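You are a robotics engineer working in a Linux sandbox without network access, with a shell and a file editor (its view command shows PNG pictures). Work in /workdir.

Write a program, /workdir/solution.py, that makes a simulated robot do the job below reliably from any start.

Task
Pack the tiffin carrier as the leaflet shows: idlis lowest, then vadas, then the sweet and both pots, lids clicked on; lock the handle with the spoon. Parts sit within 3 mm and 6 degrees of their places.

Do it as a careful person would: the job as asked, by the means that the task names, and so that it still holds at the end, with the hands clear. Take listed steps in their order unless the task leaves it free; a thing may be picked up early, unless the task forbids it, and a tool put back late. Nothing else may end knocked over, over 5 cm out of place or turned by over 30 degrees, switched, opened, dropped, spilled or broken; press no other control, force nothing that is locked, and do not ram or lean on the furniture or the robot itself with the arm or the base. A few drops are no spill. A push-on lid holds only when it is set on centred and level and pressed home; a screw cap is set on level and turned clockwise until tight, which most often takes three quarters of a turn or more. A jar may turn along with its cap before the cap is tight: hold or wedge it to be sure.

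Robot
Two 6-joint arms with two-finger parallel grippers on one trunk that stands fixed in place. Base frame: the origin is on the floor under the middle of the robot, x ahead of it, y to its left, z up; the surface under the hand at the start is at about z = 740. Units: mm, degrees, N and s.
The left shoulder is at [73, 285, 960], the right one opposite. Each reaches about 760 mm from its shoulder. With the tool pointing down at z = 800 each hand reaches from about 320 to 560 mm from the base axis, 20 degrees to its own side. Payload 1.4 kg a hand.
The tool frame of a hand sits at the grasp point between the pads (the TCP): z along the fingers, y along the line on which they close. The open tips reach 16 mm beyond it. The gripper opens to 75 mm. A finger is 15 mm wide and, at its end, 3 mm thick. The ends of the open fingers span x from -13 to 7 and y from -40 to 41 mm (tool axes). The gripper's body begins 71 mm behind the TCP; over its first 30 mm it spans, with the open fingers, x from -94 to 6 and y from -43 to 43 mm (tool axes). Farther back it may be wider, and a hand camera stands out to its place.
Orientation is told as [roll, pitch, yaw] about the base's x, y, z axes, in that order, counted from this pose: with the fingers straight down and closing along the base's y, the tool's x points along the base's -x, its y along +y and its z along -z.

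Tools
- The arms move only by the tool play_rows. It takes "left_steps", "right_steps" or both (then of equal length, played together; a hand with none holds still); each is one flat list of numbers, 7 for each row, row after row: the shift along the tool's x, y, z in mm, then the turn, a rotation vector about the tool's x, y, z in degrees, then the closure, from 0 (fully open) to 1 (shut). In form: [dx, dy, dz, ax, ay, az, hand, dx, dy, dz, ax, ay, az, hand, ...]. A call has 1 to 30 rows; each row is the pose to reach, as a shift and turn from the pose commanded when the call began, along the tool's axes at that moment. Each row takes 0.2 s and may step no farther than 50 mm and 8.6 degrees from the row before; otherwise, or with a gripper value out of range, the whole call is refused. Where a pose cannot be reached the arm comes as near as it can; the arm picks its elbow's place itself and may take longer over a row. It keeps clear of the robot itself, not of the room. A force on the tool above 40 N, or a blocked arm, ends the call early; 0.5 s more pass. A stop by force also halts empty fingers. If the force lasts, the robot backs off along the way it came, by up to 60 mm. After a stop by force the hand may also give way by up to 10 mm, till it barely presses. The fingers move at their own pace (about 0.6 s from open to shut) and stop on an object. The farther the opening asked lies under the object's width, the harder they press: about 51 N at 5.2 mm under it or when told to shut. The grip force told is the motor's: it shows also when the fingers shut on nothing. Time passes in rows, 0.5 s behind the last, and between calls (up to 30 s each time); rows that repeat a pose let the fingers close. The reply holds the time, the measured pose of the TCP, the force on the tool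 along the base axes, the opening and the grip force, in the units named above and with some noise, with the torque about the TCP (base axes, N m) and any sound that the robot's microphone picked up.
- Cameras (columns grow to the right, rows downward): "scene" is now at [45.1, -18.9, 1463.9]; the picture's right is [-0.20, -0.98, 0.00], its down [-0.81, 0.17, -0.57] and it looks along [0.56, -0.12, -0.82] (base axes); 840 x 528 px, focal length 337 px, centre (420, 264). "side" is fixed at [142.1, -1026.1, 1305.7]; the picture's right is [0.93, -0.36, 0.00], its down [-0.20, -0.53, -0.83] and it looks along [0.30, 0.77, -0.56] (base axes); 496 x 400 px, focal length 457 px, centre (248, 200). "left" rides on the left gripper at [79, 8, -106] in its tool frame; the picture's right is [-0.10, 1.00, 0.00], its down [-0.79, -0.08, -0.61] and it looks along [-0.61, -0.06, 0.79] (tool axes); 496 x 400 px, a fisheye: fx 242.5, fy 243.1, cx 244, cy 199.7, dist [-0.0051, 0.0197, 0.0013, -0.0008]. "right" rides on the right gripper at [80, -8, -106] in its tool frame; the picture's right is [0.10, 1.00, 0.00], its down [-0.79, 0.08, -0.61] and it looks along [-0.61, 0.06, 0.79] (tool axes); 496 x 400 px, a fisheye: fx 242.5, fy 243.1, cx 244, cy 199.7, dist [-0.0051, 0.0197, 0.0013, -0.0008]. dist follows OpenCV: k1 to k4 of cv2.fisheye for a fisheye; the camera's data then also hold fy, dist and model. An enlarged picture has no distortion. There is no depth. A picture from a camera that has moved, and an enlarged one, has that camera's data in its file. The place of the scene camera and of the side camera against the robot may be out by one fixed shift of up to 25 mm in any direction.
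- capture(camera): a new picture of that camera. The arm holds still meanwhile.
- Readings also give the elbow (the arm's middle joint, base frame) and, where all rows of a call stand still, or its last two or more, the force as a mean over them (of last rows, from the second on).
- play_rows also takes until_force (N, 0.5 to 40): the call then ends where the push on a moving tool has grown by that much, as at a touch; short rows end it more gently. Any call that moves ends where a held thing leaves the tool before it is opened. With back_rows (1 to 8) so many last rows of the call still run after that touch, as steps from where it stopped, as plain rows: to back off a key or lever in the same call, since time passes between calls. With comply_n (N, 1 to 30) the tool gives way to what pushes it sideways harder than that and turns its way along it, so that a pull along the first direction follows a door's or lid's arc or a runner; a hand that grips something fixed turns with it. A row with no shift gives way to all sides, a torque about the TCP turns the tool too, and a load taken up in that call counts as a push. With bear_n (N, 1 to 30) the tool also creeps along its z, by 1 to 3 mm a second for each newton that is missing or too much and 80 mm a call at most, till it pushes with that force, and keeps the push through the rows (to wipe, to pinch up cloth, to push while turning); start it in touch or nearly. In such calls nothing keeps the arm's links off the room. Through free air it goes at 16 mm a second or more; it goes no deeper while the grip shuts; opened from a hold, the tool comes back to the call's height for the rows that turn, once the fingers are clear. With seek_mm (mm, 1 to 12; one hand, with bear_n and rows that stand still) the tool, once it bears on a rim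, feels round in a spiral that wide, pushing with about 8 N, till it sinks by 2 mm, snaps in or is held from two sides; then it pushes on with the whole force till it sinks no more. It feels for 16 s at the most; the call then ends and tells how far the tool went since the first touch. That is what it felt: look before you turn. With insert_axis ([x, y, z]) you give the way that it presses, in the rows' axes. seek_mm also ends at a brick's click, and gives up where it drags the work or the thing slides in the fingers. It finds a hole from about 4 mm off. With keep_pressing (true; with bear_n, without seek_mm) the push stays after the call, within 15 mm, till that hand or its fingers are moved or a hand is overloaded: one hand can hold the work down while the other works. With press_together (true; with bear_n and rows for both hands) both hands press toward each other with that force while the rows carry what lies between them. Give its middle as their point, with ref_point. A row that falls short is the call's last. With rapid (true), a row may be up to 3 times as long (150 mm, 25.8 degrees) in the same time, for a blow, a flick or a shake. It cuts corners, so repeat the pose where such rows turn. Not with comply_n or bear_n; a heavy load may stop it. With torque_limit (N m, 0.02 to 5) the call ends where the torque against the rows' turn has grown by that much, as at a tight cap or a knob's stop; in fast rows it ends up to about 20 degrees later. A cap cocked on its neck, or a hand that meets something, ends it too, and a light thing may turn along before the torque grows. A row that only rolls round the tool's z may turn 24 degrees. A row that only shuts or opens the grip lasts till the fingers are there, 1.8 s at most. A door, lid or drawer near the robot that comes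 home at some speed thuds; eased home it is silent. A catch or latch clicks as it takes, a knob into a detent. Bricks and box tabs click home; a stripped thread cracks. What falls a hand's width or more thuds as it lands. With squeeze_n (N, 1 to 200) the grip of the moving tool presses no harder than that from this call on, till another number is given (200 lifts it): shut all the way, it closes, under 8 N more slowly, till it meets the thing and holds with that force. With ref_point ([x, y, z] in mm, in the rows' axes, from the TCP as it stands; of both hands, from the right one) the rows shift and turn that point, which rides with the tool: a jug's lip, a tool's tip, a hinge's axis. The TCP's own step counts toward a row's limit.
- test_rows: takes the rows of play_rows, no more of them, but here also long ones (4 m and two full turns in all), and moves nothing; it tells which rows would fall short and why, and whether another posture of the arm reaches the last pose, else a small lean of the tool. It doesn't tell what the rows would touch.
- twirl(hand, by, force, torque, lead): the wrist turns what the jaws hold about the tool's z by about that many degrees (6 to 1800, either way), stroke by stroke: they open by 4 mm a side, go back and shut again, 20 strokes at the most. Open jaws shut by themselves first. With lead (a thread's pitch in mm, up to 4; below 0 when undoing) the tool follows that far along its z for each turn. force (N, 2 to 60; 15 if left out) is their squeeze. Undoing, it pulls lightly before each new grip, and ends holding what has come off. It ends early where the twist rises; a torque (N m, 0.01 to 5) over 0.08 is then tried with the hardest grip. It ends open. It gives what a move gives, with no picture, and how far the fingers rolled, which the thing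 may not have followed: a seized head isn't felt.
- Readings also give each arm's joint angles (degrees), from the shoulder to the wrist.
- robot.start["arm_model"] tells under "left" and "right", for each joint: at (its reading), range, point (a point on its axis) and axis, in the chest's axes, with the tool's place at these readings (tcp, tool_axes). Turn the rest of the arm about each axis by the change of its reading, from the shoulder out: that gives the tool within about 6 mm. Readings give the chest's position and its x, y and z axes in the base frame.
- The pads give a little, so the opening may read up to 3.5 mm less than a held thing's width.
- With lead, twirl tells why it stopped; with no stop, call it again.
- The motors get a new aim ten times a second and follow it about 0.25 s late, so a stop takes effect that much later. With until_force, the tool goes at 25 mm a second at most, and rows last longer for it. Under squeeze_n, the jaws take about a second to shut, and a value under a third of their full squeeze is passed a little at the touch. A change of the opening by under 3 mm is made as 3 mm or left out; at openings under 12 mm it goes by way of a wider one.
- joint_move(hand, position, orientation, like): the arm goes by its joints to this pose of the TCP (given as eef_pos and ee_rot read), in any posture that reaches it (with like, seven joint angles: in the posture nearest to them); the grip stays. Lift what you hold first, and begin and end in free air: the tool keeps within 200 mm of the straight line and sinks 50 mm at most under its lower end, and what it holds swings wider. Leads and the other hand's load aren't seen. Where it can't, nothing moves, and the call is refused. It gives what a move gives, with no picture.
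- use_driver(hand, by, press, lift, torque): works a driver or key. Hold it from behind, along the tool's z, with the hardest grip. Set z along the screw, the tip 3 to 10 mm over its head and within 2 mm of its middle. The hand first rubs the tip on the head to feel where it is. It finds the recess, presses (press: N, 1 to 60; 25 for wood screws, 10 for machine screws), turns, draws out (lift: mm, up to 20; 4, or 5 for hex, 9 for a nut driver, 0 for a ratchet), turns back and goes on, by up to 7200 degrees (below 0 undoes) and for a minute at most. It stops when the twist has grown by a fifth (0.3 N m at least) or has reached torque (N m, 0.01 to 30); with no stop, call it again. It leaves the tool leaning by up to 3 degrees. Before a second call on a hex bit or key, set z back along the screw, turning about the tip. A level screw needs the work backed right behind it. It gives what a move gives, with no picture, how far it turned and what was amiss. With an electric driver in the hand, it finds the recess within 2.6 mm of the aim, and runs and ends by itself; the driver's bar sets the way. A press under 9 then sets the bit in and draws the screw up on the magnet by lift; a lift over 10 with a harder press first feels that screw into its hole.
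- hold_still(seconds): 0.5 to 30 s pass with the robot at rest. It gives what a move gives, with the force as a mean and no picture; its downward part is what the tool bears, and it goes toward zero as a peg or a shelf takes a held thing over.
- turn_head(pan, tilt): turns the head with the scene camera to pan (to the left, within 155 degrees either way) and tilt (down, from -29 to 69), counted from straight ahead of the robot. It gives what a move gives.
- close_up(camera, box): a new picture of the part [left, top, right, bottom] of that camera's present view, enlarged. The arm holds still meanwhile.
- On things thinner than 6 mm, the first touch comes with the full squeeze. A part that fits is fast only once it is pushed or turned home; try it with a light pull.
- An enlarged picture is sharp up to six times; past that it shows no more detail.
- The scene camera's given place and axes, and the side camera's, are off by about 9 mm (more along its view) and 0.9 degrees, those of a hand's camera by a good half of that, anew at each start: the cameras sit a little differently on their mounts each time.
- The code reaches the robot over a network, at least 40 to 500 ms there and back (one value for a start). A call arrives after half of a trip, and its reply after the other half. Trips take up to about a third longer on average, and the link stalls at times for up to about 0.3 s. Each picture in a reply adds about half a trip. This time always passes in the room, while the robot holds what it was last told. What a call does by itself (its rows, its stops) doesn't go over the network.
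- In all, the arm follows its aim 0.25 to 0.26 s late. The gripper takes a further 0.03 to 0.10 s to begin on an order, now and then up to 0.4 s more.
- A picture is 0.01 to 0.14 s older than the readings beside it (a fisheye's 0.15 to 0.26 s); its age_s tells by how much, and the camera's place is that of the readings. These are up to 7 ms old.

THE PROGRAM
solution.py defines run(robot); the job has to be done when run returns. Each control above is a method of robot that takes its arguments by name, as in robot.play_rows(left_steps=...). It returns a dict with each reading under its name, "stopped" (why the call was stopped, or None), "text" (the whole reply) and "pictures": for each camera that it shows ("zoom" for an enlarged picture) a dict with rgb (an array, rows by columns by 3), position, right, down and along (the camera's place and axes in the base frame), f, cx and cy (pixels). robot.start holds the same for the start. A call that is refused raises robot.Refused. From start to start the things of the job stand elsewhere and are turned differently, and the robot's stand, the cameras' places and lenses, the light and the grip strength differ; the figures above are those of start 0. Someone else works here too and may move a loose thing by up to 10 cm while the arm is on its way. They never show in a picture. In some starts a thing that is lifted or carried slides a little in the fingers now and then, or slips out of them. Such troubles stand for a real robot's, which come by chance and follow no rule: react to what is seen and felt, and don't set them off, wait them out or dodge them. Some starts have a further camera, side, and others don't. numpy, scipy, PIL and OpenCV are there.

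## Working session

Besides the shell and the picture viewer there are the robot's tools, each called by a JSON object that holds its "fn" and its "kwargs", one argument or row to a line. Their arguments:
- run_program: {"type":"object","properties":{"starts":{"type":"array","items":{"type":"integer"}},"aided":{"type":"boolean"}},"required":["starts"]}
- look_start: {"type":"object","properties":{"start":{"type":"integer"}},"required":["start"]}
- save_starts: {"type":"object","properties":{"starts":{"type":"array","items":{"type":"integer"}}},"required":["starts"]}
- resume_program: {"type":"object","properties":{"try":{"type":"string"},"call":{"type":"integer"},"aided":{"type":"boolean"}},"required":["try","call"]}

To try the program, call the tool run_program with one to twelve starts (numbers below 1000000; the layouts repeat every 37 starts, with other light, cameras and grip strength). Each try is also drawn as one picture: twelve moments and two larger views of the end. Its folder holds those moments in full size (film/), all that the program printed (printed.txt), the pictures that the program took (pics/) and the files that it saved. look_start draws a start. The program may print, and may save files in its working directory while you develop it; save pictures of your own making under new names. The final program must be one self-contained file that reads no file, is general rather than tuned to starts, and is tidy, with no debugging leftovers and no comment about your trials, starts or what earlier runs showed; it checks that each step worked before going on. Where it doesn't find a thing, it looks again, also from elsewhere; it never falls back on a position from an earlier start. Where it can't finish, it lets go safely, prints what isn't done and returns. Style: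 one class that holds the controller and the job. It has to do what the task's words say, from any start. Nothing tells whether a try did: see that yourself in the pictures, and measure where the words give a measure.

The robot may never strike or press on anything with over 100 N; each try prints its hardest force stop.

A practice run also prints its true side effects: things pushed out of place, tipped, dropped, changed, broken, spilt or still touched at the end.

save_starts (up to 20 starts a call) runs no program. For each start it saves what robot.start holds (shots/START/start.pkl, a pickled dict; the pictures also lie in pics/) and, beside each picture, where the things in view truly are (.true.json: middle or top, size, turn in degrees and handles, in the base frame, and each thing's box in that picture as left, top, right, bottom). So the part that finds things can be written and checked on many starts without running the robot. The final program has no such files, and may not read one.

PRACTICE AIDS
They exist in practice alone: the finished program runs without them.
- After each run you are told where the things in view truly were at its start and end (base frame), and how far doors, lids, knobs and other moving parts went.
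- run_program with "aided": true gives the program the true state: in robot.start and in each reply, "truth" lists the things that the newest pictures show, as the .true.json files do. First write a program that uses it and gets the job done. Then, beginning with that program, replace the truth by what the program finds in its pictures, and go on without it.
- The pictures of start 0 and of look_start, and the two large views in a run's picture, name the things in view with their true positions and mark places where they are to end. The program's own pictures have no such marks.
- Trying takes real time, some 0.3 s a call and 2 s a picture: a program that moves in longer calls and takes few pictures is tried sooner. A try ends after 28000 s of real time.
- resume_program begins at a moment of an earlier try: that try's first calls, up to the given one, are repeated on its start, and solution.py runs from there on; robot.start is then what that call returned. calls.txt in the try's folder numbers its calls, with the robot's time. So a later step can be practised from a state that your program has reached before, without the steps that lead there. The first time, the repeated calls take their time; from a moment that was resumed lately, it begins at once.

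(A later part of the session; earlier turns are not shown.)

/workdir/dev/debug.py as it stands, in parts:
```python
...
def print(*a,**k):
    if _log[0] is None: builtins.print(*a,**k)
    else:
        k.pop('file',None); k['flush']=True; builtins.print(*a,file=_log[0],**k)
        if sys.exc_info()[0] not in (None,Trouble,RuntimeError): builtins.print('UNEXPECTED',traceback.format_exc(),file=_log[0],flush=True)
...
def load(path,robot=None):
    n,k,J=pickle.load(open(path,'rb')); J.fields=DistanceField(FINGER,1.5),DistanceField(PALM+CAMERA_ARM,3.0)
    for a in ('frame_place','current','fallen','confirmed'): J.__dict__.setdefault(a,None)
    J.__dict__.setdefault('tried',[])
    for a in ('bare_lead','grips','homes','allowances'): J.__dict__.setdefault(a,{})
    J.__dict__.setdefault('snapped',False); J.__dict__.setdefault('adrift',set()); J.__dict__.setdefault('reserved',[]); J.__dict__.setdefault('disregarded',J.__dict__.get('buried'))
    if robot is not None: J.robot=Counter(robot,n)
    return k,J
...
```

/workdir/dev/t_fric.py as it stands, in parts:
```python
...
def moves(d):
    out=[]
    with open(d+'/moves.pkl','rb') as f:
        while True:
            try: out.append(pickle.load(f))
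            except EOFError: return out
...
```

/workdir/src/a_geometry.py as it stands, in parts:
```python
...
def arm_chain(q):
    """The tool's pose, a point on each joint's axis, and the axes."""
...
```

```bash
cd /workdir; cat /tmp/mv.py; cat dev/debug.py | head -150; ls runs | tail -30; cat /tmp/mock9.txt | tail
```

```text
import pickle,sys,numpy as np
np.set_printoptions(precision=1,suppress=True,linewidth=200)
f=open(sys.argv[1]+'/moves.pkl','rb'); a,b=int(sys.argv[2]),int(sys.argv[3])
while True:
    try: m=pickle.load(f)
    except EOFError: break
    if a<=m['n']<=b: print(m['n'],m['hand'][0],len(m['aims']),'ok' if m['ok'] else 'STOP','last',m['aims'][-1],'d',m['read']-m['aims'][-1],'F',m['F'],'j',m['joints'])
exec(open('/workdir/dev/core.py').read())
import traceback, builtins
_log=[None]
def print(*a,**k):
    if _log[0] is None: builtins.print(*a,**k)
    else:
        k.pop('file',None); k['flush']=True; builtins.print(*a,file=_log[0],**k)
        if sys.exc_info()[0] not in (None,Trouble,RuntimeError): builtins.print('UNEXPECTED',traceback.format_exc(),file=_log[0],flush=True)
_TI=Trouble.__init__
def _ti(s,*a):
    _TI(s,*a)
    if _log[0] is not None: print('   TROUBLE',a[0],'@','/'.join(f.name for f in traceback.extract_stack()[-7:-1]))
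Trouble.__init__=_ti
_match=match; LAST=[None,0]
def match(*a,**k):
    LAST[0]=_match(*a,**k); LAST[1]+=1; return LAST[0]
class Counter:
    """counts calls, keeps the newest truth"""
    def __init__(s,robot,n=0): s.r=robot; s.n=n; s.start=robot.start; s.Refused=robot.Refused; s.truth=robot.start.get('truth'); s.t=0; s.pics=0
    def __getattr__(s,name):
        f=getattr(s.r,name)
        def g(**k):
            s.n+=1
            r=f(**k)
            if r.get('truth'): s.truth=r['truth']
            s.t=r.get('time',s.t)
            if r.get('stopped'): print(f'   #{s.n} STOPPED {name}:',r['stopped'])
            for line in r.get('text','').split('\n'):
                if any(w in line.lower() for w in ('sound','click','snap','thud','heard','left the','slip','slid')): print(f'   #{s.n} TEXT',line[:300])
            return r
        return g
def fmt(a,p=1): return '['+' '.join(f'{x:.{p}f}' for x in np.ravel(a))+']'
class Debug(TiffinPacker):
    def name(s,b):
        if b.kind is None: return 'fingers'
        return b.kind+str([t for t in s.things if t.kind==b.kind].index(b))
    def picture(s,camera,*a,**k):
        lens=super().picture(camera,*a,**k); lens['n']=s.robot.n; lens['over']=np.clip(lens['rgb'].astype(float),0,255).astype(np.uint8).copy(); return lens
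    def measure(s,camera,lens,body,shape,screens,*a,**k):
        LAST[0]=None; sp=np.sqrt(np.diag(s.world.spread(body,s.cameras[camera])))
        Tc=inverse(s.cameras[camera].pose)@body.pose; pr=s.world.spread(body,s.cameras[camera]); LAST[1]=0
        r=super().measure(camera,lens,body,shape,screens,*a,**k); f=r or LAST[0]
        if f is not None and body.kind:
            os.makedirs('dbg',exist_ok=True); fn=f"dbg/{lens['n']}.pkl"
            with open(fn,'ab') as fh:
                if fh.tell()==0: pickle.dump({**{k:v for k,v in lens.items() if k not in('rgb','image','over')},'png':cv2.imencode('.png',lens['rgb'])[1]},fh)
                pickle.dump(dict(kind=body.kind,closed=body.shape is CLOSED_POT,T=Tc,prior=pr,screens=np.float32(screens),after=inverse(s.cameras[camera].pose)@body.pose,ok=r is not None,camera=camera),fh)
        if f is not None:
            print(f"      ~{lens['n']} {camera[0]} {s.name(body)} {'ok' if r else 'REJ'}{LAST[1]} sc {f.score:.2f} sh {f.line.share:.2f} su {f.surprise:.0f} ch {fmt(f.change)} pr {fmt(sp[:3])}")
            if 'over' in lens:
                draw(lens['over'],f,r is not None); os.makedirs('dbg',exist_ok=True)
                Image.fromarray(lens['over']).save(f"dbg/{lens['n']}.jpg",quality=90)
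        return r
    def note(s,*a):
        print(f'   #{s.robot.n} NOTE',*[fmt(x,2) if isinstance(x,np.ndarray) else (f'{x:.2f}' if isinstance(x,float) else x) for x in a],flush=True)
    def send(s,hand,aims,options,alarms=0):
        n=s.robot.n; r=super().send(hand,aims,options,alarms)
        with open('moves.pkl','ab') as f: pickle.dump(dict(n=s.robot.n,calls=s.robot.n-n,hand=hand,aims=np.array([joints_for(shifted(a,-SHOULDER[hand])) for a in aims]),read=s.arms[hand].read.copy(),cmd=joints_for(shifted(s.command[hand],-SHOULDER[hand])),ok=r and not alarms,options=options,load=s.held[hand] and s.held[hand].kind,F=s.reply[hand+'_wrist_force'],joints=s.reply.get(hand+'_joint angles'),t=s.robot.t),f)
        return r
    def reach(s,hand,T,*a,**k):
        n=s.robot.n; m0=s.miss(hand,T); r=super().reach(hand,T,*a,**k)
        if s.robot.n>n: print(f'      #{s.robot.n} reach {hand} {m0:.1f}>{r:.1f} in {s.robot.n-n} off {fmt((T-s.arms[hand].pose)[:3,3])} lead {fmt(s.lead[hand])} F {fmt(s.reply[hand+"_wrist_force"])}')
        return r
    def set_gap(s,hand,gap,**o):
        super().set_gap(hand,gap,**o); print(f"      #{s.robot.n} gap {hand} {gap:.0f} {o} -> {s.arms[hand].gap} F {s.reply[hand+'_finger_force']}")
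    def take(s,thing,way):
        P=to_polar(way.grip); print(f"  #{s.robot.n} TAKE {s.name(thing)} {way.hand} tilt {P[4]:.0f} side {P[5]:.0f} room {way.take_room:.0f}/{way.put_room:.0f} at {fmt(thing.position,0)}",flush=True)
        r=super().take(thing,way); print(f"  #{s.robot.n} taken {r}"+(f" in hand off {fmt(to_vector(inverse(inverse(way.grip))@thing.local))}" if r else ''),flush=True); return r
    def travel(s,hand,goal,**k):
        n=s.robot.n; super().travel(hand,goal,**k); print(f"      #{s.robot.n} travel {hand} to {fmt(to_polar(shifted(goal,-SHOULDER[hand])),0)} miss {s.miss(hand,goal):.1f}")
    def report(s,rel=True):
        T=s.robot.truth or []
        f=[t for t in T if t['name']=='tiffin frame']
        for t in s.things:
            c=[x for x in T if KIND.get(x['name'])==t.kind]
            mid=moved(t.pose,[0,0,t.shape.height/2]); d=''
            if c:
                x=min(c,key=lambda x:np.linalg.norm(np.array(x['centre'])-mid)); e=mid-np.array(x['centre'])
                if np.linalg.norm(e)<60: d=fmt(e)+(f" yaw {wrap(heading(t.pose[:,0])-x['yaw'],min(t.shape.period,180)):.1f}" if t.shape.period else '')
            print('     ',s.name(t),fmt(t.position),f'{heading(t.pose[:,0]):.0f}',d)
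        for h in HANDS: print('     ',h,'offsets',fmt(s.arms[h].errors[:6]),'shoulder',fmt(to_vector(s.arms[h].parent.local)-np.r_[SHOULDER[h],0,0,0]),'cam',fmt(to_vector(inverse(s.mounts[h])@s.cameras[h].local)))
    def in_frame(s):
        T=s.robot.truth or []; f=[t for t in T if t['name']=='tiffin frame']
        if not f: return
        yaw=heading(s.frame.pose[:,0]); yaw+=wrap(f[0]['yaw']-yaw,180)
        F=inverse(pose(np.r_[f[0]['centre'][:2],TABLE],yaw=yaw))
        print('   TRUE in frame:',' '.join(f"{KIND.get(t['name'],t['name'])}{fmt(moved(F,t['centre']))}y{wrap(t['yaw']-yaw,180):.0f}t{t['tilt']:.0f}" for t in T if np.linalg.norm(moved(F,t['centre'])[:2])<70))
    def recover(s):
        s.nrec=getattr(s,'nrec',0)+1; print(f'  #{s.robot.n} RECOVER {s.nrec}'); pickle.dump((s.robot.n,-1,s),open(f'ckrec{s.nrec}.pkl','wb')); s.in_frame(); super().recover()
    def __getstate__(s):
        return {k:v for k,v in s.__dict__.items() if k not in ('robot','fields')}
def _body_state(s): return {**{k:v for k,v in s.__dict__.items() if k!='shape'},'closed':s.shape is CLOSED_POT}
def _body_set(s,d): s.__dict__.update(d); s.shape=CLOSED_POT if d.get('closed') else SHAPES.get(s.kind)
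Body.__getstate__=_body_state; Body.__setstate__=_body_set
import types
_mod=types.ModuleType('tiffin_dev'); sys.modules['tiffin_dev']=_mod
for _c in (Body,Arm,Estimate,PlanView,Debug): _c.__module__='tiffin_dev'; setattr(_mod,_c.__name__,_c)
def load(path,robot=None):
    n,k,J=pickle.load(open(path,'rb')); J.fields=DistanceField(FINGER,1.5),DistanceField(PALM+CAMERA_ARM,3.0)
    for a in ('frame_place','current','fallen','confirmed'): J.__dict__.setdefault(a,None)
    J.__dict__.setdefault('tried',[])
    for a in ('bare_lead','grips','homes','allowances'): J.__dict__.setdefault(a,{})
    J.__dict__.setdefault('snapped',False); J.__dict__.setdefault('adrift',set()); J.__dict__.setdefault('reserved',[]); J.__dict__.setdefault('disregarded',J.__dict__.get('buried'))
    if robot is not None: J.robot=Counter(robot,n)
    return k,J
def debug_run(robot,resume=None,until=99,extra=None,tries=5,nofood=(),foodonly=(),nopots=()):
    Debug.TRIES=tries; me=int(os.getcwd().split('start')[-1].split('_')[0])
    if me in foodonly: until=11
    _log[0]=open('log.txt','w')
    first,J=(0,Debug(Counter(robot))) if resume is None else load('/workdir/runs/'+resume,robot)
    t0=time.time()
    try:
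        for k,(name,step) in enumerate(J.steps()):
            if k<first or (me in nofood and k in (4,5,6,8,9,10)) or (me in nopots and k in (4,5,6,8,9,10,12,13,14,15,16)): continue
            pickle.dump((J.robot.n,k,J),open(f'ck{k}.pkl','wb'))
            if k>=until: break
            print(f'STEP {k} {name} call {J.robot.n} t {J.robot.t:.0f} real {time.time()-t0:.0f} cpu {time.process_time():.0f}',flush=True)
            if not J.attempt(name,step): raise RuntimeError('gave up at '+name)
            if k<2: J.report()
            else: J.in_frame()
        print(f'END call {J.robot.n} t {J.robot.t:.0f} real {time.time()-t0:.0f}')
        if extra: extra(J)
    except Exception as e:
        print(traceback.format_exc()); builtins.print('FAILED',repr(e)); pickle.dump((J.robot.n,-1,J),open('ckfail.pkl','wb'))
026_start0
026_start10
026_start11
026_start7
027_start1
027_start12
027_start18
027_start9
028_start1
028_start2
028_start4
028_start6
029_start0
029_start1
029_start3
029_start6
030_start4
030_start5
031_start0
031_start3
031_start5
031_start6
032_start14
032_start2
032_start41
032_start8
033_start49
033_start52
033_start55
033_start56
9 207s rows 4254 pot:r18/0(39,39) >[420,-200,20] frame:r54/0(39,39) >[410,-60,-124] tin:r22/0(39,14) idli:l26/8(14,6) idli:l34/-8(15,5) idli:l44/0(20,7) cap:r18/0(39,39) >[380,-460,-30] handle:r20/0(39,36) >[540,-300,90] tin:l52/0(9,16) >[400,-300,60] tin:r22/0(39,14) vada:l30/8(8,6) vada:l34/-8(15,6) vada:l44/0(19,7) PULL <tin,l,80,off0,t48,r0.0> tin:l32/0(8,14) laddoo:l44/0(18,8) pot:r42/0(11,9) pot:r8/0(24,6) cap:r38/0(15,5) tl10.0<43,12,3> shift7.3 cap:r10/0(39,5) tr10.0<124,8,0> shift3.6 lid:r38/0(28,15) handle:r20/0(36,28) spoon:r0/0(8,24) >[560,-500,-90] spoon:r34/0(19,28)
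```

```bash
cd /workdir; cat > /tmp/an.py <<'E'
import pickle,glob,numpy as np,os
np.set_printoptions(precision=1,suppress=True,linewidth=200)
exec(open('/workdir/src/a_geometry.py').read())
rows=[]
for d in sorted(glob.glob('runs/0*_start*')):
    if not os.path.exists(d+'/moves.pkl') or int(d[5:8])<20: continue
    f=open(d+'/moves.pkl','rb')
    while True:
        try: m=pickle.load(f)
        except Exception: break
        if not m['ok'] or 'cmd' not in m: continue
        if d.endswith('033_start56') and m['n']>776: continue
        A=arm_chain(m['aims'][-1])[0]; B=arm_chain(m['read'])[0]
        err=np.linalg.norm(A[:3,3]-B[:3,3])
        mx=m['aims'][:,2].max()
        rows.append((d[5:],m['n'],m['hand'],err,m['aims'][-1],m['read'],mx,m['F'],m['options'],m['load']))
print(len(rows))
print('big misses')
for r in rows:
    if r[3]>22 and abs(r[7][2])<10: print(r[0],r[1],r[2][0],f'{r[3]:.0f}',r[4],r[5]-r[4],r[7],r[8],r[9])
print('elbow>145')
for r in rows:
    if r[4][2]>148: 
        P=arm_chain(r[4])[1]
        print(r[0],r[1],r[2][0],f'{r[3]:.0f}',r[4],r[5]-r[4],'wrist',np.hypot(*P[4][:2]).round(),P[4][2].round(),'pitch',np.hypot(*P[3][:2]).round(),P[3][2].round())
E
python /tmp/an.py | cut -c1-220 | head -150
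```

```text
9239
big misses
026_start10 121 r 27 [ 24.7  78.6  17.8  52.7   8.8 -13.1] [-0.  -0.4  5.1 -0.9  0.1  0.2] [-6.2, -1.8, -0.7] {} None
026_start10 123 r 41 [ 24.6  76.   19.4  49.5   9.3 -13. ] [ 0.1  1.5  3.1  1.2 -0.2  0.2] [-2.8, -0.7, -1.0] {} None
026_start10 422 r 23 [ 31.5  34.9  84.   57.8   1.5 -89.2] [-0.1 -2.3 -1.3  2.1 -0.8  0.2] [-1.3, 0.8, 9.8] {} None
026_start10 423 r 26 [ 31.7  35.   84.7  57.    1.5 -89.1] [ 0.2 -2.6 -1.7  2.5 -1.1  0.3] [1.2, 1.1, 9.7] {} None
026_start10 424 r 29 [ 31.7  35.5  84.8  56.5   1.5 -89.1] [ 0.1 -3.1 -1.4  2.6 -1.2  0.3] [-1.9, 0.4, 9.7] {} None
026_start10 523 r 24 [19.8 40.6 75.1 61.3  1.3 64.3] [-0.1 -2.4 -1.3  2.5  0.6 -0.1] [-0.1, -0.7, 9.3] {} None
027_start1 165 r 32 [23.6 78.5 20.3 51.7 -7.7 16.6] [ 0.1 -4.7 12.6 -2.9 -0.2  0.1] [-30.8, -12.8, 4.0] {} None
027_start1 167 r 44 [-87.4  -9.4 104.5  63.9   1.2  -0.1] [  2.7   1.  -10.7   8.2  -5.4   0.5] [0.1, -0.5, -0.4] {} None
027_start1 188 r 44 [-87.4  -9.4 104.5  63.9   1.2  -0.1] [  2.6   0.9 -10.6   8.1  -5.4   0.6] [0.8, -0.4, 0.9] {} None
027_start1 190 r 35 [18.4 60.5 46.7 46.6 -1.6 11.2] [-0.1  0.6  2.8  2.7 -0.7 -0.2] [2.5, 1.0, 0.3] {} None
027_start1 192 r 28 [18.5 60.7 46.7 46.6 -1.6 11.1] [-0.  -0.2  3.   2.4 -0.7 -0.1] [-0.6, 0.8, -0.2] {} None
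027_start1 193 r 30 [18.4 58.2 51.5 42.1 -0.9 11.1] [-0.1  0.4  2.1  3.2 -0.5 -0.3] [-0.3, -0.8, 0.6] {} None
027_start1 194 r 30 [18.4 58.1 51.2 41.9 -0.6 11.3] [-0.   0.3  2.3  2.8 -0.5 -0.3] [3.1, 1.1, -0.4] {} None
027_start1 195 r 22 [18.5 61.7 50.5 41.7 -1.6 11.1] [-0.1 -2.4  3.4  2.8 -0.2 -0.3] [-0.9, -0.8, 5.3] {} None
027_start1 196 r 24 [18.5 59.8 54.8 37.3 -1.5 11.3] [-0.1 -2.3  2.8  3.8 -0.2 -0.4] [-1.1, -0.4, 6.3] {} None
027_start12 369 l 23 [-50.7  56.9  67.2  35.2  -7.  -23.7] [-0.2 -0.5 -1.5 -2.  -0.3 -0.4] [1.1, -1.0, 2.0] {} None
027_start9 115 r 25 [ 27.2  44.   67.1  19.  -21.7  20.3] [-0.1  1.2  1.3  1.   0.2  0.1] [-0.3, -0.2, -2.3] {} frame
027_start9 226 l 23 [-52.3  62.   57.2  51.6   9.3  -0.9] [ 0.2 -0.9 -1.  -2.5  0.   0.2] [2.9, -4.2, 2.1] {} None
028_start1 124 r 30 [24.3 77.  22.3 46.5 -4.9 13.7] [ 0.1 -2.2  7.9 -1.2 -0.3 -0.1] [-20.6, -10.3, -2.1] {} None
028_start1 125 r 22 [24.1 70.8 34.9 37.6 -4.3 14. ] [-0.1 -1.  -1.2 -0.6 -0.1 -0.2] [2.4, 1.3, 0.3] {} None
028_start1 129 r 31 [24.4 76.1 22.3 51.2 -5.4 13.8] [-0.1 -2.7  9.5 -2.6 -0.1 -0.1] [-16.6, -7.2, -2.2] {} None
028_start1 841 r 28 [ 33.7  48.7  59.8  57.7  15.5 -52.7] [ 0.1 -3.5  0.2  0.8 -0.  -0.2] [-0.2, -1.0, 8.9] {} None
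028_start1 842 r 32 [ 33.7  48.4  61.5  56.4  15.5 -52.7] [ 0.1 -3.6 -0.4  1.2  0.1 -0.2] [-0.8, -1.2, 9.9] {} None
031_start0 179 l 30 [-42.8   5.6 146.4   8.   25.1 -49.7] [ 0.   1.7 -5.3  0.6 -3.3  8.7] [0.2, -1.4, -0.4] {} None
031_start0 181 l 30 [-43.    5.8 146.2   7.9  25.3 -49.8] [ 0.3  1.4 -5.1  0.5 -3.4  8.5] [0.4, 0.0, -0.2] {} None
031_start0 182 l 35 [-43.3   6.1 146.4   8.4  26.1 -51.9] [ 0.2  1.3 -5.7  0.3 -4.  10. ] [0.4, -0.7, -0.4] {} None
031_start0 183 l 39 [-43.3   6.1 147.    8.   26.3 -52.2] [ 0.   1.6 -6.6  0.7 -4.4 11.1] [-0.2, -0.2, 0.4] {} None
031_start0 184 l 49 [-43.1   8.3 147.2   4.5  25.3 -49.8] [-0.7  0.9 -8.1  2.6 -5.1 12. ] [0.1, 0.1, 0.8] {} None
031_start0 185 l 50 [-43.4   8.7 147.2   5.   26.2 -51.9] [-0.7  1.1 -8.2  1.9 -5.6 13.8] [-0.1, -0.6, 0.7] {} None
031_start0 186 l 56 [-43.4   8.7 148.    4.4  26.3 -52.2] [-1.   1.4 -9.4  2.7 -5.6 14.3] [-0.6, -1.2, 0.4] {} None
031_start0 187 l 55 [-43.1   8.3 147.2   4.5  25.3 -49.8] [-1.   1.2 -9.3  2.9 -5.7 14. ] [-0.1, 0.3, -0.6] {} None
031_start0 188 l 55 [-43.3   8.6 147.3   4.9  26.  -51.9] [-0.7  1.1 -9.2  2.8 -5.8 14.2] [0.5, -0.1, -0.1] {} None
031_start0 189 l 57 [-43.4   8.6 148.    4.3  26.3 -52.2] [-0.8  1.  -9.2  2.4 -5.7 14.2] [-0.5, -0.6, -0.1] {} None
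031_start6 184 l 25 [-15.6   0.8 158.4  -5.3  18.8 -32.1] [ 0.4 -6.2 -3.4 10.  -0.3  0.4] [0.0, 0.0, 0.4] {} None
031_start6 185 l 26 [-15.9   1.1 158.9  -6.   18.9 -32.3] [ 0.4 -6.5 -3.6 10.8 -0.3  0.6] [-0.5, 0.8, 0.3] {} None
031_start6 186 l 26 [-15.4   0.5 157.8  -4.1  18.7 -32. ] [ 0.6 -6.  -3.9 10.9 -0.6  0.4] [0.4, -0.9, -0.7] {} None
031_start6 187 l 26 [-15.9   0.6 158.8  -5.6  19.1 -32.3] [ 0.5 -6.4 -3.7 10.9 -0.5  0.4] [-0.3, 1.1, 0.8] {} None
031_start6 188 l 25 [-16.1   1.  159.1  -6.5  19.1 -32.4] [ 0.7 -6.1 -4.1 11.6 -0.7  0.6] [0.0, 0.1, 0.6] {} None
032_start14 583 l 22 [-40.7  53.1  64.4  41.1 -10.3  -8. ] [ 0.4 -0.7 -1.1 -2.3 -0.1  0.4] [4.7, -2.1, 3.4] {} None
032_start14 585 l 22 [-40.6  50.9  68.5  39.3 -10.3  -7.9] [ 0.3 -0.7 -1.  -2.5 -0.1  0.3] [1.7, -0.9, 3.1] {} None
032_start14 586 l 22 [-40.7  50.1  70.1  38.5 -10.3  -8. ] [ 0.3 -0.6 -1.2 -2.4 -0.1  0.3] [2.8, -1.4, 2.1] {} None
032_start14 587 l 22 [-40.8  49.4  71.3  38.  -10.2  -8.2] [ 0.4 -0.6 -1.2 -2.5 -0.1  0.4] [1.2, -0.2, 3.3] {} None
032_start14 826 r 24 [ 37.8  38.8  77.3  59.    3.1 -72. ] [ 0.  -2.  -2.1  2.8 -1.2  0.2] [-0.2, 0.3, 9.7] {} None
032_start8 356 l 41 [-55.1  74.6  25.3  83.   15.6 -23.5] [-0.3  0.4 -4.3 -6.   0.1  1. ] [2.5, -2.8, 5.3] {} vada
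elbow>145
026_start0 79 r 1 [  9.7  -4.9 153.8  10.7  18.7 -49.1] [ 0.   0.1  0.1  0.1 -0.1 -0. ] wrist 201.0 15.0 pitch 175.0 84.0
026_start0 81 r 1 [  9.6   2.7 156.3   0.8  18.7 -49.1] [-0.   0.2 -0.1  0.3 -0.1 -0.3] wrist 202.0 -13.0 pitch 176.0 57.0
026_start0 82 r 1 [  9.7   5.4 157.1  -2.9  18.8 -48.9] [-0.  -0.4 -0.1  0.4 -0.1 -0.2] wrist 202.0 -22.0 pitch 176.0 47.0
026_start0 83 r 1 [  9.7   5.4 157.1  -2.9  18.8 -48.9] [ 0.1 -0.5  0.1  0.3 -0.2 -0.1] wrist 202.0 -22.0 pitch 176.0 47.0
026_start0 84 r 2 [  9.8  -5.4 153.4  11.3  18.6 -48.9] [ 0.1  0.3 -0.   0.2  0.1 -0.1] wrist 202.0 18.0 pitch 176.0 87.0
026_start0 86 r 2 [  9.8  -5.4 153.4  11.3  18.6 -48.9] [ 0.1  0.4  0.1 -0.1 -0.  -0.1] wrist 202.0 18.0 pitch 176.0 87.0
026_start0 318 l 2 [-27.4  11.4 150.5 -24.6   5.1  -7.5] [-0.2 -0.4 -0.2  0.4 -0.   0.2] wrist 255.0 -10.0 pitch 205.0 44.0
026_start0 320 l 1 [-27.5  14.8 151.2 -28.2   5.4  -7.9] [-0.  -0.1  0.   0.2  0.1  0.1] wrist 255.0 -23.0 pitch 205.0 32.0
026_start0 322 l 1 [-27.6  20.8 151.7 -34.5   5.4  -8. ] [ 0.  -0.  -0.   0.2  0.1  0.2] wrist 255.0 -43.0 pitch 205.0 12.0
026_start0 324 l 1 [-27.6  20.8 151.7 -34.5   5.4  -8. ] [-0.  -0.1 -0.1  0.5  0.1  0.1] wrist 255.0 -43.0 pitch 205.0 12.0
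026_start0 325 l 4 [-27.6  12.1 150.5 -24.6   5.4  -8. ] [-0.1  0.2  0.1  0.5  0.1  0.1] wrist 255.0 -13.0 pitch 206.0 42.0
026_start7 61 r 2 [ 33.1   3.3 149.8  -5.7  -3.3  -0.5] [ 0.  -0.1 -0.2  0.3  0.2 -0.1] wrist 239.0 10.0 pitch 200.0 72.0
026_start7 63 r 0 [ 34.    5.1 151.3  -9.2  -3.4   0.1] [-0.1  0.1 -0.2  0.3  0.1 -0.2] wrist 236.0 -0.0 pitch 196.0 62.0
026_start7 65 r 1 [ 33.9  10.4 152.8 -16.1  -3.4   0. ] [-0.  -0.   0.3 -0.2 -0.1 -0.1] wrist 236.0 -20.0 pitch 196.0 42.0
026_start7 66 r 2 [ 33.9  10.5 152.6 -15.8  -3.3   0. ] [ 0.1 -0.   0.1  0.4 -0.1 -0.1] wrist 237.0 -20.0 pitch 197.0 43.0
026_start7 67 r 1 [ 33.8  10.5 152.6 -16.1  -3.2   0. ] [ 0.1  0.1  0.1 -0.1 -0.1  0.1] wrist 237.0 -20.0 pitch 197.0 43.0
026_start7 68 r 1 [ 33.8  10.5 152.6 -16.1  -3.2   0. ] [ 0.1  0.1  0.2 -0.1 -0.1 -0.1] wrist 237.0 -20.0 pitch 197.0 43.0
026_start7 69 r 4 [ 33.8   2.7 150.4  -6.2  -3.2  -0.1] [ 0.1  0.3  0.1  0.5 -0.1 -0. ] wrist 237.0 10.0 pitch 197.0 72.0
026_start7 195 r 2 [ -3.   -1.7 160.6 -14.6  26.4 -37.2] [-0.1 -0.3 -0.4  0.7 -0.3  0.2] wrist 199.0 -3.0 pitch 156.0 57.0
026_start7 197 r 2 [ -3.    4.9 162.2 -22.7  26.3 -37. ] [ 0.2 -0.4  0.1  0.5 -0.1  0.2] wrist 199.0 -22.0 pitch 156.0 38.0
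026_start7 199 r 1 [ -3.1  13.  162.9 -31.5  26.5 -37.4] [ 0.1 -0.2  0.1  0.1 -0.   0.1] wrist 200.0 -43.0 pitch 157.0 17.0
026_start7 201 r 1 [ -3.1  13.  162.9 -31.5  26.5 -37.4] [ 0.2 -0.2  0.2 -0.1 -0.1  0.3] wrist 200.0 -43.0 pitch 157.0 17.0
026_start7 202 r 4 [ -3.    1.6 161.3 -18.7  26.4 -37.2] [ 0.1  0.4  0.2 -0.1 -0.   0.1] wrist 200.0 -13.0 pitch 157.0 47.0
026_start7 254 r 2 [ -2.8   8.  149.  -17.7   0.3  -5.8] [-0.1 -0.3 -0.3  0.4 -0.  -0.1] wrist 256.0 3.0 pitch 208.0 59.0
026_start7 256 r 1 [ -2.7  11.8 150.2 -22.5   0.3  -5.7] [-0.  -0.2 -0.2  0.5 -0.1 -0.1] wrist 255.0 -12.0 pitch 207.0 44.0
026_start7 258 r 0 [ -2.7  17.4 151.2 -29.1   0.2  -5.5] [-0.   0.   0.1 -0.1  0.  -0. ] wrist 254.0 -33.0 pitch 206.0 24.0
026_start7 259 r 2 [ -2.7  17.4 151.2 -29.1   0.2  -5.5] [-0.  -0.   0.1  0.2 -0.  -0. ] wrist 254.0 -33.0 pitch 206.0 24.0
026_start7 260 r 5 [ -2.7   9.2 149.8 -19.3   0.2  -5.6] [-0.2  0.4  0.3  0.   0.1 -0. ] wrist 254.0 -3.0 pitch 206.0 53.0
026_start7 343 r 2 [ -0.2   0.4 157.   -0.  -26.   42.2] [ 0.  -0.2 -0.4  0.5  0.1 -0.2] wrist 200.0 -8.0 pitch 171.0 61.0
026_start7 345 r 1 [ -0.1   2.9 157.8  -3.  -26.1  42.4] [-0.3  0.1 -0.3  0.4  0.3 -0.3] wrist 199.0 -16.0 pitch 171.0 52.0
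026_start7 347 r 1 [  0.    9.  159.2 -10.6 -26.4  42.5] [-0.1 -0.1 -0.2  0.2  0.2 -0.1] wrist 198.0 -35.0 pitch 170.0 33.0
026_start7 348 r 0 [  0.    9.  159.2 -10.6 -26.4  42.5] [-0.1 -0.1 -0.  -0.   0.2 -0. ] wrist 198.0 -35.0 pitch 170.0 33.0
026_start7 349 r 3 [  0.1  -0.5 157.3   0.8 -26.4  42.7] [ 0.   0.2  0.3 -0.3  0.2  0. ] wrist 198.0 -6.0 pitch 169.0 63.0
027_start9 120 r 4 [ 11.5 -14.  148.2   0.6  32.  -24.3] [-0.1 -0.7 -0.3  0.5  0.1  0.3] wrist 226.0 76.0 pitch 174.0 128.0
027_start9 121 r 3 [ 11.5 -14.  148.2   0.6  32.  -24.3] [-0.1 -0.2 -0.3  0.2  0.1  0.1] wrist 226.0 76.0 pitch 174.0 128.0
028_start1 580 l 2 [ -5.1  12.8 150.6 -25.2   2.9  -5.1] [ 0.  -0.2  0.1 -0.4 -0.4  0.3] wrist 255.0 -15.0 pitch 206.0 40.0
028_start1 582 l 2 [ -4.9  15.7 151.2 -28.7   2.8  -4.8] [ 0.2  0.1  0.2  0.  -0.2  0.2] wrist 255.0 -26.0 pitch 206.0 29.0
028_start1 584 l 1 [ -5.3  21.6 151.7 -35.2   3.3  -5.3] [ 0.1  0.2  0.2 -0.3 -0.2  0.1] wrist 255.0 -46.0 pitch 205.0 9.0
028_start1 586 l 2 [ -5.3  21.6 151.7 -35.2   3.3  -5.3] [ 0.1  0.1 -0.   0.2 -0.2  0.1] wrist 255.0 -46.0 pitch 205.0 9.0
028_start1 587 l 4 [ -5.3  12.8 150.5 -25.    3.3  -5.4] [ 0.   0.4  0.1  0.2 -0.1  0.1] wrist 256.0 -15.0 pitch 206.0 40.0
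028_start1 589 l 2 [ -5.5  13.1 150.4 -24.6   3.4  -5.4] [ 0.1  0.2  0.2 -0.  -0.2  0.1] wrist 256.0 -16.0 pitch 207.0 39.0
028_start1 690 r 3 [ 29.    4.6 154.4 -25.9   2.3   2.3] [-0.3 -0.7  0.6 -0.2  0.1 -0.2] wrist 239.0 5.0 pitch 185.0 56.0
028_start1 692 r 2 [ 29.4   8.3 155.3 -30.4   2.3   2.4] [-0.2 -0.4  0.6 -0.2  0.4 -0.5] wrist 239.0 -8.0 pitch 185.0 43.0
028_start1 694 r 3 [ 29.6  14.5 156.  -37.    1.9   2.7] [-0.3 -0.1  0.6 -0.4  0.4 -0.6] wrist 239.0 -27.0 pitch 186.0 24.0
028_start1 695 r 4 [ 29.8  14.4 155.9 -36.9   1.8   2.8] [-0.1 -0.2  0.5  0.   0.2 -0.6] wrist 240.0 -27.0 pitch 186.0 24.0
028_start1 696 r 3 [ 29.8  14.4 155.9 -37.1   1.9   2.8] [-0.3 -0.1  0.7 -0.4  0.4 -0.7] wrist 240.0 -27.0 pitch 186.0 24.0
028_start1 697 r 3 [ 29.8  14.4 155.9 -37.1   1.9   2.8] [-0.2 -0.1  0.6 -0.4  0.3 -0.7] wrist 240.0 -27.0 pitch 186.0 24.0
028_start1 698 r 8 [ 29.7   5.5 154.4 -26.7   1.9   2.8] [-0.1  0.1  0.8  0.1  0.2 -0.6] wrist 240.0 3.0 pitch 186.0 53.0
028_start2 60 r 3 [ 24.6   6.3 150.6 -13.2  -3.3   5.9] [-0.1 -0.2 -0.6  0.9  0.1 -0.1] wrist 244.0 1.0 pitch 200.0 61.0
028_start2 62 r 1 [ 25.1  11.  151.8 -19.   -3.6   6.5] [ 0.   0.2 -0.2  0.3  0.  -0.1] wrist 244.0 -17.0 pitch 200.0 43.0
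028_start2 64 r 3 [ 25.   16.8 152.8 -26.   -3.6   6.6] [-0.   0.4 -0.   0.1  0.   0. ] wrist 244.0 -37.0 pitch 200.0 23.0
028_start2 65 r 1 [ 25.   16.6 152.7 -26.   -3.6   6.6] [ 0.1  0.1 -0.   0.1 -0.1  0.2] wrist 244.0 -36.0 pitch 200.0 23.0
028_start2 67 r 1 [ 25.   16.6 152.7 -26.   -3.6   6.6] [ 0.   0.  -0.1  0.3 -0.   0.2] wrist 244.0 -36.0 pitch 200.0 23.0
028_start2 68 r 6 [ 25.    7.9 151.1 -15.6  -3.6   6.6] [ 0.2  0.   0.4  0.4 -0.1  0.1] wrist 244.0 -5.0 pitch 200.0 54.0
028_start2 70 r 1 [ 25.2   7.7 151.5 -15.2  -3.7   6.6] [ 0.1 -0.   0.3 -0.2 -0.2  0.1] wrist 242.0 -6.0 pitch 198.0 54.0
028_start6 386 l 1 [ -5.    7.6 153.4 -22.   -2.9   3.3] [-0.1  0.2 -0.4  0.5 -0.3  0.3] wrist 240.0 -6.0 pitch 191.0 50.0
028_start6 388 l 1 [ -5.   11.4 154.2 -26.2  -2.3   2.8] [ 0.2  0.3 -0.1 -0.4 -0.5  0.2] wrist 239.0 -20.0 pitch 191.0 36.0
028_start6 390 l 2 [ -4.9  17.5 154.8 -32.4  -2.3   3. ] [ 0.2  0.2 -0.   0.3 -0.2  0.1] wrist 239.0 -39.0 pitch 192.0 17.0
028_start6 391 l 1 [ -4.9  17.6 154.7 -32.8  -2.4   3.1] [ 0.3  0.2 -0.1  0.1 -0.3  0.2] wrist 240.0 -39.0 pitch 192.0 17.0
028_start6 392 l 2 [ -4.9  17.6 154.7 -32.8  -2.4   3.1] [ 0.2  0.1 -0.   0.3 -0.2  0.1] wrist 240.0 -39.0 pitch 192.0 17.0
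028_start6 393 l 1 [ -4.9  17.6 154.7 -32.8  -2.4   3.1] [ 0.3  0.2 -0.1 -0.  -0.3  0.2] wrist 240.0 -39.0 pitch 192.0 17.0
028_start6 394 l 1 [ -4.9  17.6 154.7 -32.8  -2.4   3.1] [ 0.3  0.2 -0.1 -0.  -0.4  0.2] wrist 240.0 -39.0 pitch 192.0 17.0
028_start6 395 l 1 [ -4.9  17.6 154.7 -32.8  -2.4   3.1] [ 0.3  0.2 -0.1 -0.  -0.4  0.2] wrist 240.0 -39.0 pitch 192.0 17.0
028_start6 396 l 1 [ -4.9  17.6 154.7 -32.8  -2.4   3.1] [ 0.3  0.2 -0.1 -0.  -0.4  0.2] wrist 240.0 -39.0 pitch 192.0 17.0
028_start6 397 l 1 [ -4.9  17.6 154.7 -32.8  -2.4   3.1] [ 0.3  0.2 -0.1 -0.  -0.4  0.2] wrist 240.0 -39.0 pitch 192.0 17.0
028_start6 398 l 1 [ -4.9  17.6 154.7 -32.8  -2.4   3.1] [ 0.3  0.2 -0.1 -0.  -0.4  0.2] wrist 240.0 -39.0 pitch 192.0 17.0
028_start6 399 l 4 [ -4.9   8.7 153.4 -22.8  -2.4   3.2] [ 0.2  0.1  0.1  0.5 -0.3  0.1] wrist 240.0 -10.0 pitch 192.0 46.0
031_start0 189 l 57 [-43.4   8.6 148.    4.3  26.3 -52.2] [-0.8  1.  -9.2  2.4 -5.7 14.2] wrist 236.0 -10.0 pitch 212.0 60.0
031_start5 180 l 2 [-13.2   4.  150.2  -6.1   1.7  -0.6] [ 0.1 -0.2 -0.1  0.  -0.4  0.2] wrist 238.0 6.0 pitch 199.0 69.0
031_start5 182 l 1 [-13.2   6.9 151.3 -10.    1.8  -0.7] [-0.2  0.   0.1 -0.2  0.2 -0.2] wrist 238.0 -6.0 pitch 199.0 57.0
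031_start5 184 l 1 [-13.3  12.2 152.6 -16.5   1.7  -0.8] [-0.  -0.1  0.2 -0.  -0.1 -0. ] wrist 237.0 -26.0 pitch 198.0 37.0
031_start5 222 l 2 [-13.3  12.2 152.6 -16.5   1.7  -0.8] [ 0.  -0.1  0.1  0.4 -0.   0.1] wrist 237.0 -26.0 pitch 198.0 37.0
031_start5 223 l 2 [-13.2   4.1 150.3  -5.7   1.7  -0.6] [-0.2  0.2  0.2 -0.2  0.  -0.1] wrist 237.0 5.0 pitch 199.0 68.0
031_start6 178 l 13 [-15.4  -2.7 156.6   0.3  18.5 -31.9] [-0.2 -3.1 -1.5  4.2  0.1  0. ] wrist 201.0 4.0 pitch 169.0 70.0
031_start6 180 l 11 [-15.4  -2.7 156.8   0.2  18.7 -32. ] [ 0.  -2.8 -1.4  4.4 -0.1  0.1] wrist 201.0 3.0 pitch 169.0 70.0
031_start6 181 l 13 [-15.6  -2.3 157.1  -0.6  18.8 -32.1] [ 0.3 -3.3 -1.7  5.2 -0.1  0.2] wrist 200.0 1.0 pitch 168.0 68.0
031_start6 182 l 15 [-15.8  -1.9 157.4  -1.3  18.8 -32.2] [ 0.3 -3.6 -2.2  6.5 -0.2  0.2] wrist 200.0 -1.0 pitch 168.0 66.0
031_start6 183 l 22 [-15.4   0.5 157.8  -4.1  18.7 -32. ] [ 0.1 -5.5 -3.   9.2 -0.2  0.2] wrist 201.0 -8.0 pitch 169.0 58.0
031_start6 184 l 25 [-15.6   0.8 158.4  -5.3  18.8 -32.1] [ 0.4 -6.2 -3.4 10.  -0.3  0.4] wrist 199.0 -10.0 pitch 167.0 56.0
031_start6 185 l 26 [-15.9   1.1 158.9  -6.   18.9 -32.3] [ 0.4 -6.5 -3.6 10.8 -0.3  0.6] wrist 198.0 -12.0 pitch 165.0 54.0
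031_start6 186 l 26 [-15.4   0.5 157.8  -4.1  18.7 -32. ] [ 0.6 -6.  -3.9 10.9 -0.6  0.4] wrist 201.0 -8.0 pitch 169.0 58.0
031_start6 187 l 26 [-15.9   0.6 158.8  -5.6  19.1 -32.3] [ 0.5 -6.4 -3.7 10.9 -0.5  0.4] wrist 198.0 -11.0 pitch 165.0 56.0
031_start6 188 l 25 [-16.1   1.  159.1  -6.5  19.1 -32.4] [ 0.7 -6.1 -4.1 11.6 -0.7  0.6] wrist 197.0 -12.0 pitch 164.0 54.0
032_start14 553 l 1 [-21.1  10.5 148.7 -13.9  -1.4 -10.2] [ 0.   0.1  0.1 -0.1  0.   0.2] wrist 253.0 -9.0 pitch 211.0 52.0
032_start14 555 l 2 [-21.1  15.9 149.7 -20.4  -1.6 -10.1] [ 0.2  0.3 -0.  -0.1 -0.2  0.1] wrist 254.0 -29.0 pitch 211.0 31.0
032_start14 556 l 1 [-21.1  15.9 149.7 -20.4  -1.6 -10.1] [-0.   0.3 -0.1  0.   0.2  0.2] wrist 254.0 -29.0 pitch 211.0 31.0
032_start14 608 l 1 [ -8.9   3.6 161.1 -28.7  -0.2  -0.2] [-0.1 -0.2 -0.  -0.1  0.2 -0.2] wrist 211.0 -10.0 pitch 159.0 43.0
032_start14 610 l 1 [ -8.9   7.6 161.8 -33.3  -0.3  -0.1] [-0.2  0.3  0.  -0.3  0.2 -0.1] wrist 210.0 -21.0 pitch 159.0 32.0
032_start14 612 l 2 [ -8.9  15.5 162.6 -42.1  -0.5   0.1] [ 0.1  0.2  0.1 -0.1 -0.  -0. ] wrist 210.0 -42.0 pitch 159.0 11.0
032_start14 613 l 1 [ -9.   15.7 162.5 -42.3  -0.4   0.1] [-0.1  0.4  0.1 -0.6  0.1 -0.1] wrist 210.0 -42.0 pitch 159.0 11.0
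032_start14 614 l 2 [ -8.9  15.6 162.6 -42.1  -0.4   0.1] [ 0.2  0.4  0.2 -0.4 -0.1  0.2] wrist 210.0 -42.0 pitch 159.0 11.0
032_start14 615 l 1 [ -8.9  15.6 162.6 -42.1  -0.4   0.1] [ 0.2  0.2  0.  -0.1 -0.2  0.1] wrist 210.0 -42.0 pitch 159.0 11.0
032_start14 616 l 4 [ -8.8   4.  161.1 -29.   -0.5   0.2] [ 0.2  0.7  0.1 -0.4 -0.1  0.1] wrist 211.0 -11.0 pitch 159.0 42.0
032_start14 703 r 2 [ 23.7   5.2 153.3 -23.2   5.5  -3.4] [-0.2 -0.2 -0.1  0.1  0.   0.2] wrist 241.0 4.0 pitch 189.0 57.0
032_start14 705 r 1 [ 22.8   2.8 156.1 -23.2   6.8  -4.8] [-0.   0.1 -0.2  0.4 -0.   0.2] wrist 229.0 4.0 pitch 177.0 57.0
032_start14 706 r 1 [ 23.    7.1 157.1 -28.6   6.7  -4.8] [ 0.1  0.3 -0.2 -0.   0.1  0. ] wrist 229.0 -10.0 pitch 177.0 43.0
032_start14 708 r 1 [ 22.8  13.6 158.1 -35.9   6.8  -5. ] [ 0.   0.2 -0.1  0.3 -0.1  0.2] wrist 228.0 -30.0 pitch 177.0 23.0
032_start14 709 r 1 [ 22.8  13.6 158.  -36.    6.9  -5.1] [-0.1  0.1 -0.2  0.5  0.2 -0.1] wrist 229.0 -30.0 pitch 177.0 23.0
032_start14 710 r 0 [ 22.8  13.6 158.  -36.    6.9  -5.1] [-0.   0.2  0.  -0.3  0.1  0.2] wrist 229.0 -30.0 pitch 177.0 23.0
032_start14 711 r 5 [ 22.7   4.  156.6 -25.5   7.   -4.9] [ 0.1  0.7  0.1 -0.1 -0.  -0. ] wrist 228.0 -0.0 pitch 176.0 52.0
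032_start14 757 r 3 [ 10.6   3.8 159.7 -24.2   0.6   1.6] [ 0.  -0.  -0.5  0.3  0.1  0.1] wrist 213.0 -11.0 pitch 165.0 46.0
032_start14 759 r 1 [ 10.5   6.6 160.4 -27.4   0.5   1.6] [ 0.1  0.1 -0.2  0.4 -0.1  0.3] wrist 212.0 -19.0 pitch 164.0 37.0
032_start14 761 r 1 [ 10.5  13.9 161.2 -35.7   0.6   1.5] [ 0.  -0.  -0.1  0.3  0.3  0. ] wrist 212.0 -39.0 pitch 164.0 17.0
```

```bash
cd /workdir; python /tmp/mv.py runs/033_start56 772 800 | cut -c1-230; W=190 dev/lg 033_start56 15 15 | head -40
```

```text
772 r 10 ok last [27.9 15.8 97.  57.7  1.1  5.7] d [-0.   0.2  0.3  0.1 -0.  -0.1] F [-0.4, -0.2, -0.9] j [27.8, 16.0, 0.0, 97.3, 57.7, 89.0, 5.6]
773 r 8 ok last [29.4 25.  78.6 69.4  1.2  4.2] d [-0.1 -0.1 -0.   0.1  0.   0.3] F [0.1, -0.1, -0.5] j [29.3, 24.8, 0.0, 78.5, 69.6, 88.8, 4.5]
775 r 2 ok last [29.4 25.  78.6 69.4  1.2  4.2] d [-0.1 -0.1  0.  -0.   0.   0.1] F [-0.2, -0.1, 0.1] j [29.3, 24.8, 0.0, 78.7, 69.3, 88.8, 4.3]
777 r 26 ok last [  6.1   0.7 162.7 -14.1 -20.8  32.9] d [  0.2 -12.6  -3.8  16.1   0.4   0. ] F [-0.3, -0.4, 1.6] j [6.3, -11.8, 0.0, 158.9, 1.9, 110.4, 32.9]
779 r 12 ok last [  6.1   0.6 162.9 -14.2 -20.5  32.6] d [  0.1 -12.4  -3.6  15.8  -0.    0.1] F [0.2, 0.2, -0.3] j [6.2, -11.8, 0.0, 159.1, 1.7, 110.6, 32.7]
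780 r 12 ok last [  5.9   1.3 162.8 -14.7 -20.5  32.4] d [  0.2 -12.5  -3.6  16.3  -0.    0. ] F [-0.5, 0.0, -0.2] j [6.2, -11.2, 0.0, 159.2, 1.6, 110.5, 32.5]
781 r 12 ok last [  5.8   2.1 162.9 -15.8 -20.5  32.4] d [  0.1 -13.1  -4.2  17.3  -0.   -0.1] F [0.4, 1.1, 0.3] j [5.9, -11.0, 0.0, 158.8, 1.5, 110.5, 32.4]
782 r 13 ok last [  6.1   3.7 163.4 -17.9 -20.5  32.6] d [  0.3 -15.1  -4.6  19.8  -0.    0.1] F [0.7, -0.3, 0.7] j [6.4, -11.4, 0.0, 158.9, 1.9, 110.6, 32.7]
783 r 13 ok last [  5.8   4.4 163.6 -18.8 -20.5  32.4] d [  0.2 -16.4  -4.5  20.9  -0.1   0.2] F [0.0, 0.5, 1.0] j [6.1, -12.0, 0.0, 159.1, 2.0, 110.6, 32.6]
784 r 13 ok last [  5.7   5.2 163.6 -19.4 -20.4  32.3] d [  0.3 -16.8  -4.4  21.2  -0.2   0.2] F [0.0, 0.0, -0.7] j [6.0, -11.7, 0.0, 159.2, 1.7, 110.6, 32.5]
785 r 13 ok last [  6.1   3.7 163.4 -17.9 -20.5  32.6] d [  0.1 -16.8  -4.2  20.7   0.2  -0.2] F [-0.4, 0.1, -0.7] j [6.2, -13.1, 0.0, 159.2, 2.8, 110.3, 32.4]
786 r 14 ok last [  6.    4.7 163.1 -18.4 -20.6  32.6] d [  0.2 -16.7  -3.9  20.4   0.    0.2] F [-0.2, -0.2, -0.5] j [6.2, -12.0, 0.0, 159.2, 2.1, 110.7, 32.9]
787 r 13 ok last [  5.8   5.5 163.  -19.1 -20.5  32.4] d [  0.1 -17.1  -3.8  20.6   0.1   0.1] F [0.3, 0.9, -0.4] j [5.9, -11.5, 0.0, 159.2, 1.5, 110.5, 32.5]
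788 r 7 ok last [  6.1 -18.3 154.9  12.5 -20.6  32.6] d [-0.4 -7.6 -7.8 15.3  0.3 -0.3] F [-1.6, 0.4, -1.2] j [5.8, -25.9, 0.0, 147.1, 27.8, 110.3, 32.5]
789 r 22 ok last [-87.8  -9.  104.2  69.    1.4  -1. ] d [ -1.    2.3 -12.7  10.4   0.7  -1. ] F [-0.4, -0.1, -0.2] j [-88.7, -6.7, 0.0, 91.5, 79.4, 88.0, -2.0]
== 033_start56
STEP 15 the first pot's lid call 774 t 1726 real 1753 cpu 197
#774 TAKE cap0 right tilt 38 side 0 room 17/5 at [323 -316 740]
TROUBLE something is in the way of the fingers at the cap @ cap_pot/set_in/fetch/take/take/grasp
#787 RECOVER 1
#803 TAKE cap0 right tilt 44 side 0 room 11/5 at [323 -316 740]
TROUBLE something is in the way of the fingers at the cap @ cap_pot/set_in/fetch/take/take/grasp
#827 RECOVER 2
#844 TAKE cap0 right tilt 38 side 0 room 15/5 at [324 -316 740]
#851 taken False
#851 TAKE cap0 right tilt 44 side 0 room 11/5 at [324 -316 740]
#860 taken False
#860 TAKE cap0 right tilt 38 side 0 room 14/5 at [324 -316 740]
#868 taken False
#868 TAKE cap0 right tilt 44 side 0 room 11/5 at [324 -316 740]
#877 taken False
#877 TAKE cap0 right tilt 38 side 0 room 15/5 at [324 -316 740]
#885 taken False
#885 TAKE cap0 right tilt 44 side 0 room 11/5 at [324 -316 740]
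#894 taken False
#894 TAKE cap0 right tilt 38 side 0 room 14/5 at [324 -316 740]
#902 taken False
TROUBLE could not take up the cap @cap_pot/set_in/fetch
#902 RECOVER 3
#919 TAKE cap0 right tilt 44 side 0 room 11/5 at [324 -316 740]
TROUBLE something is in the way of the fingers at the cap @ cap_pot/set_in/fetch/take/take/grasp
```

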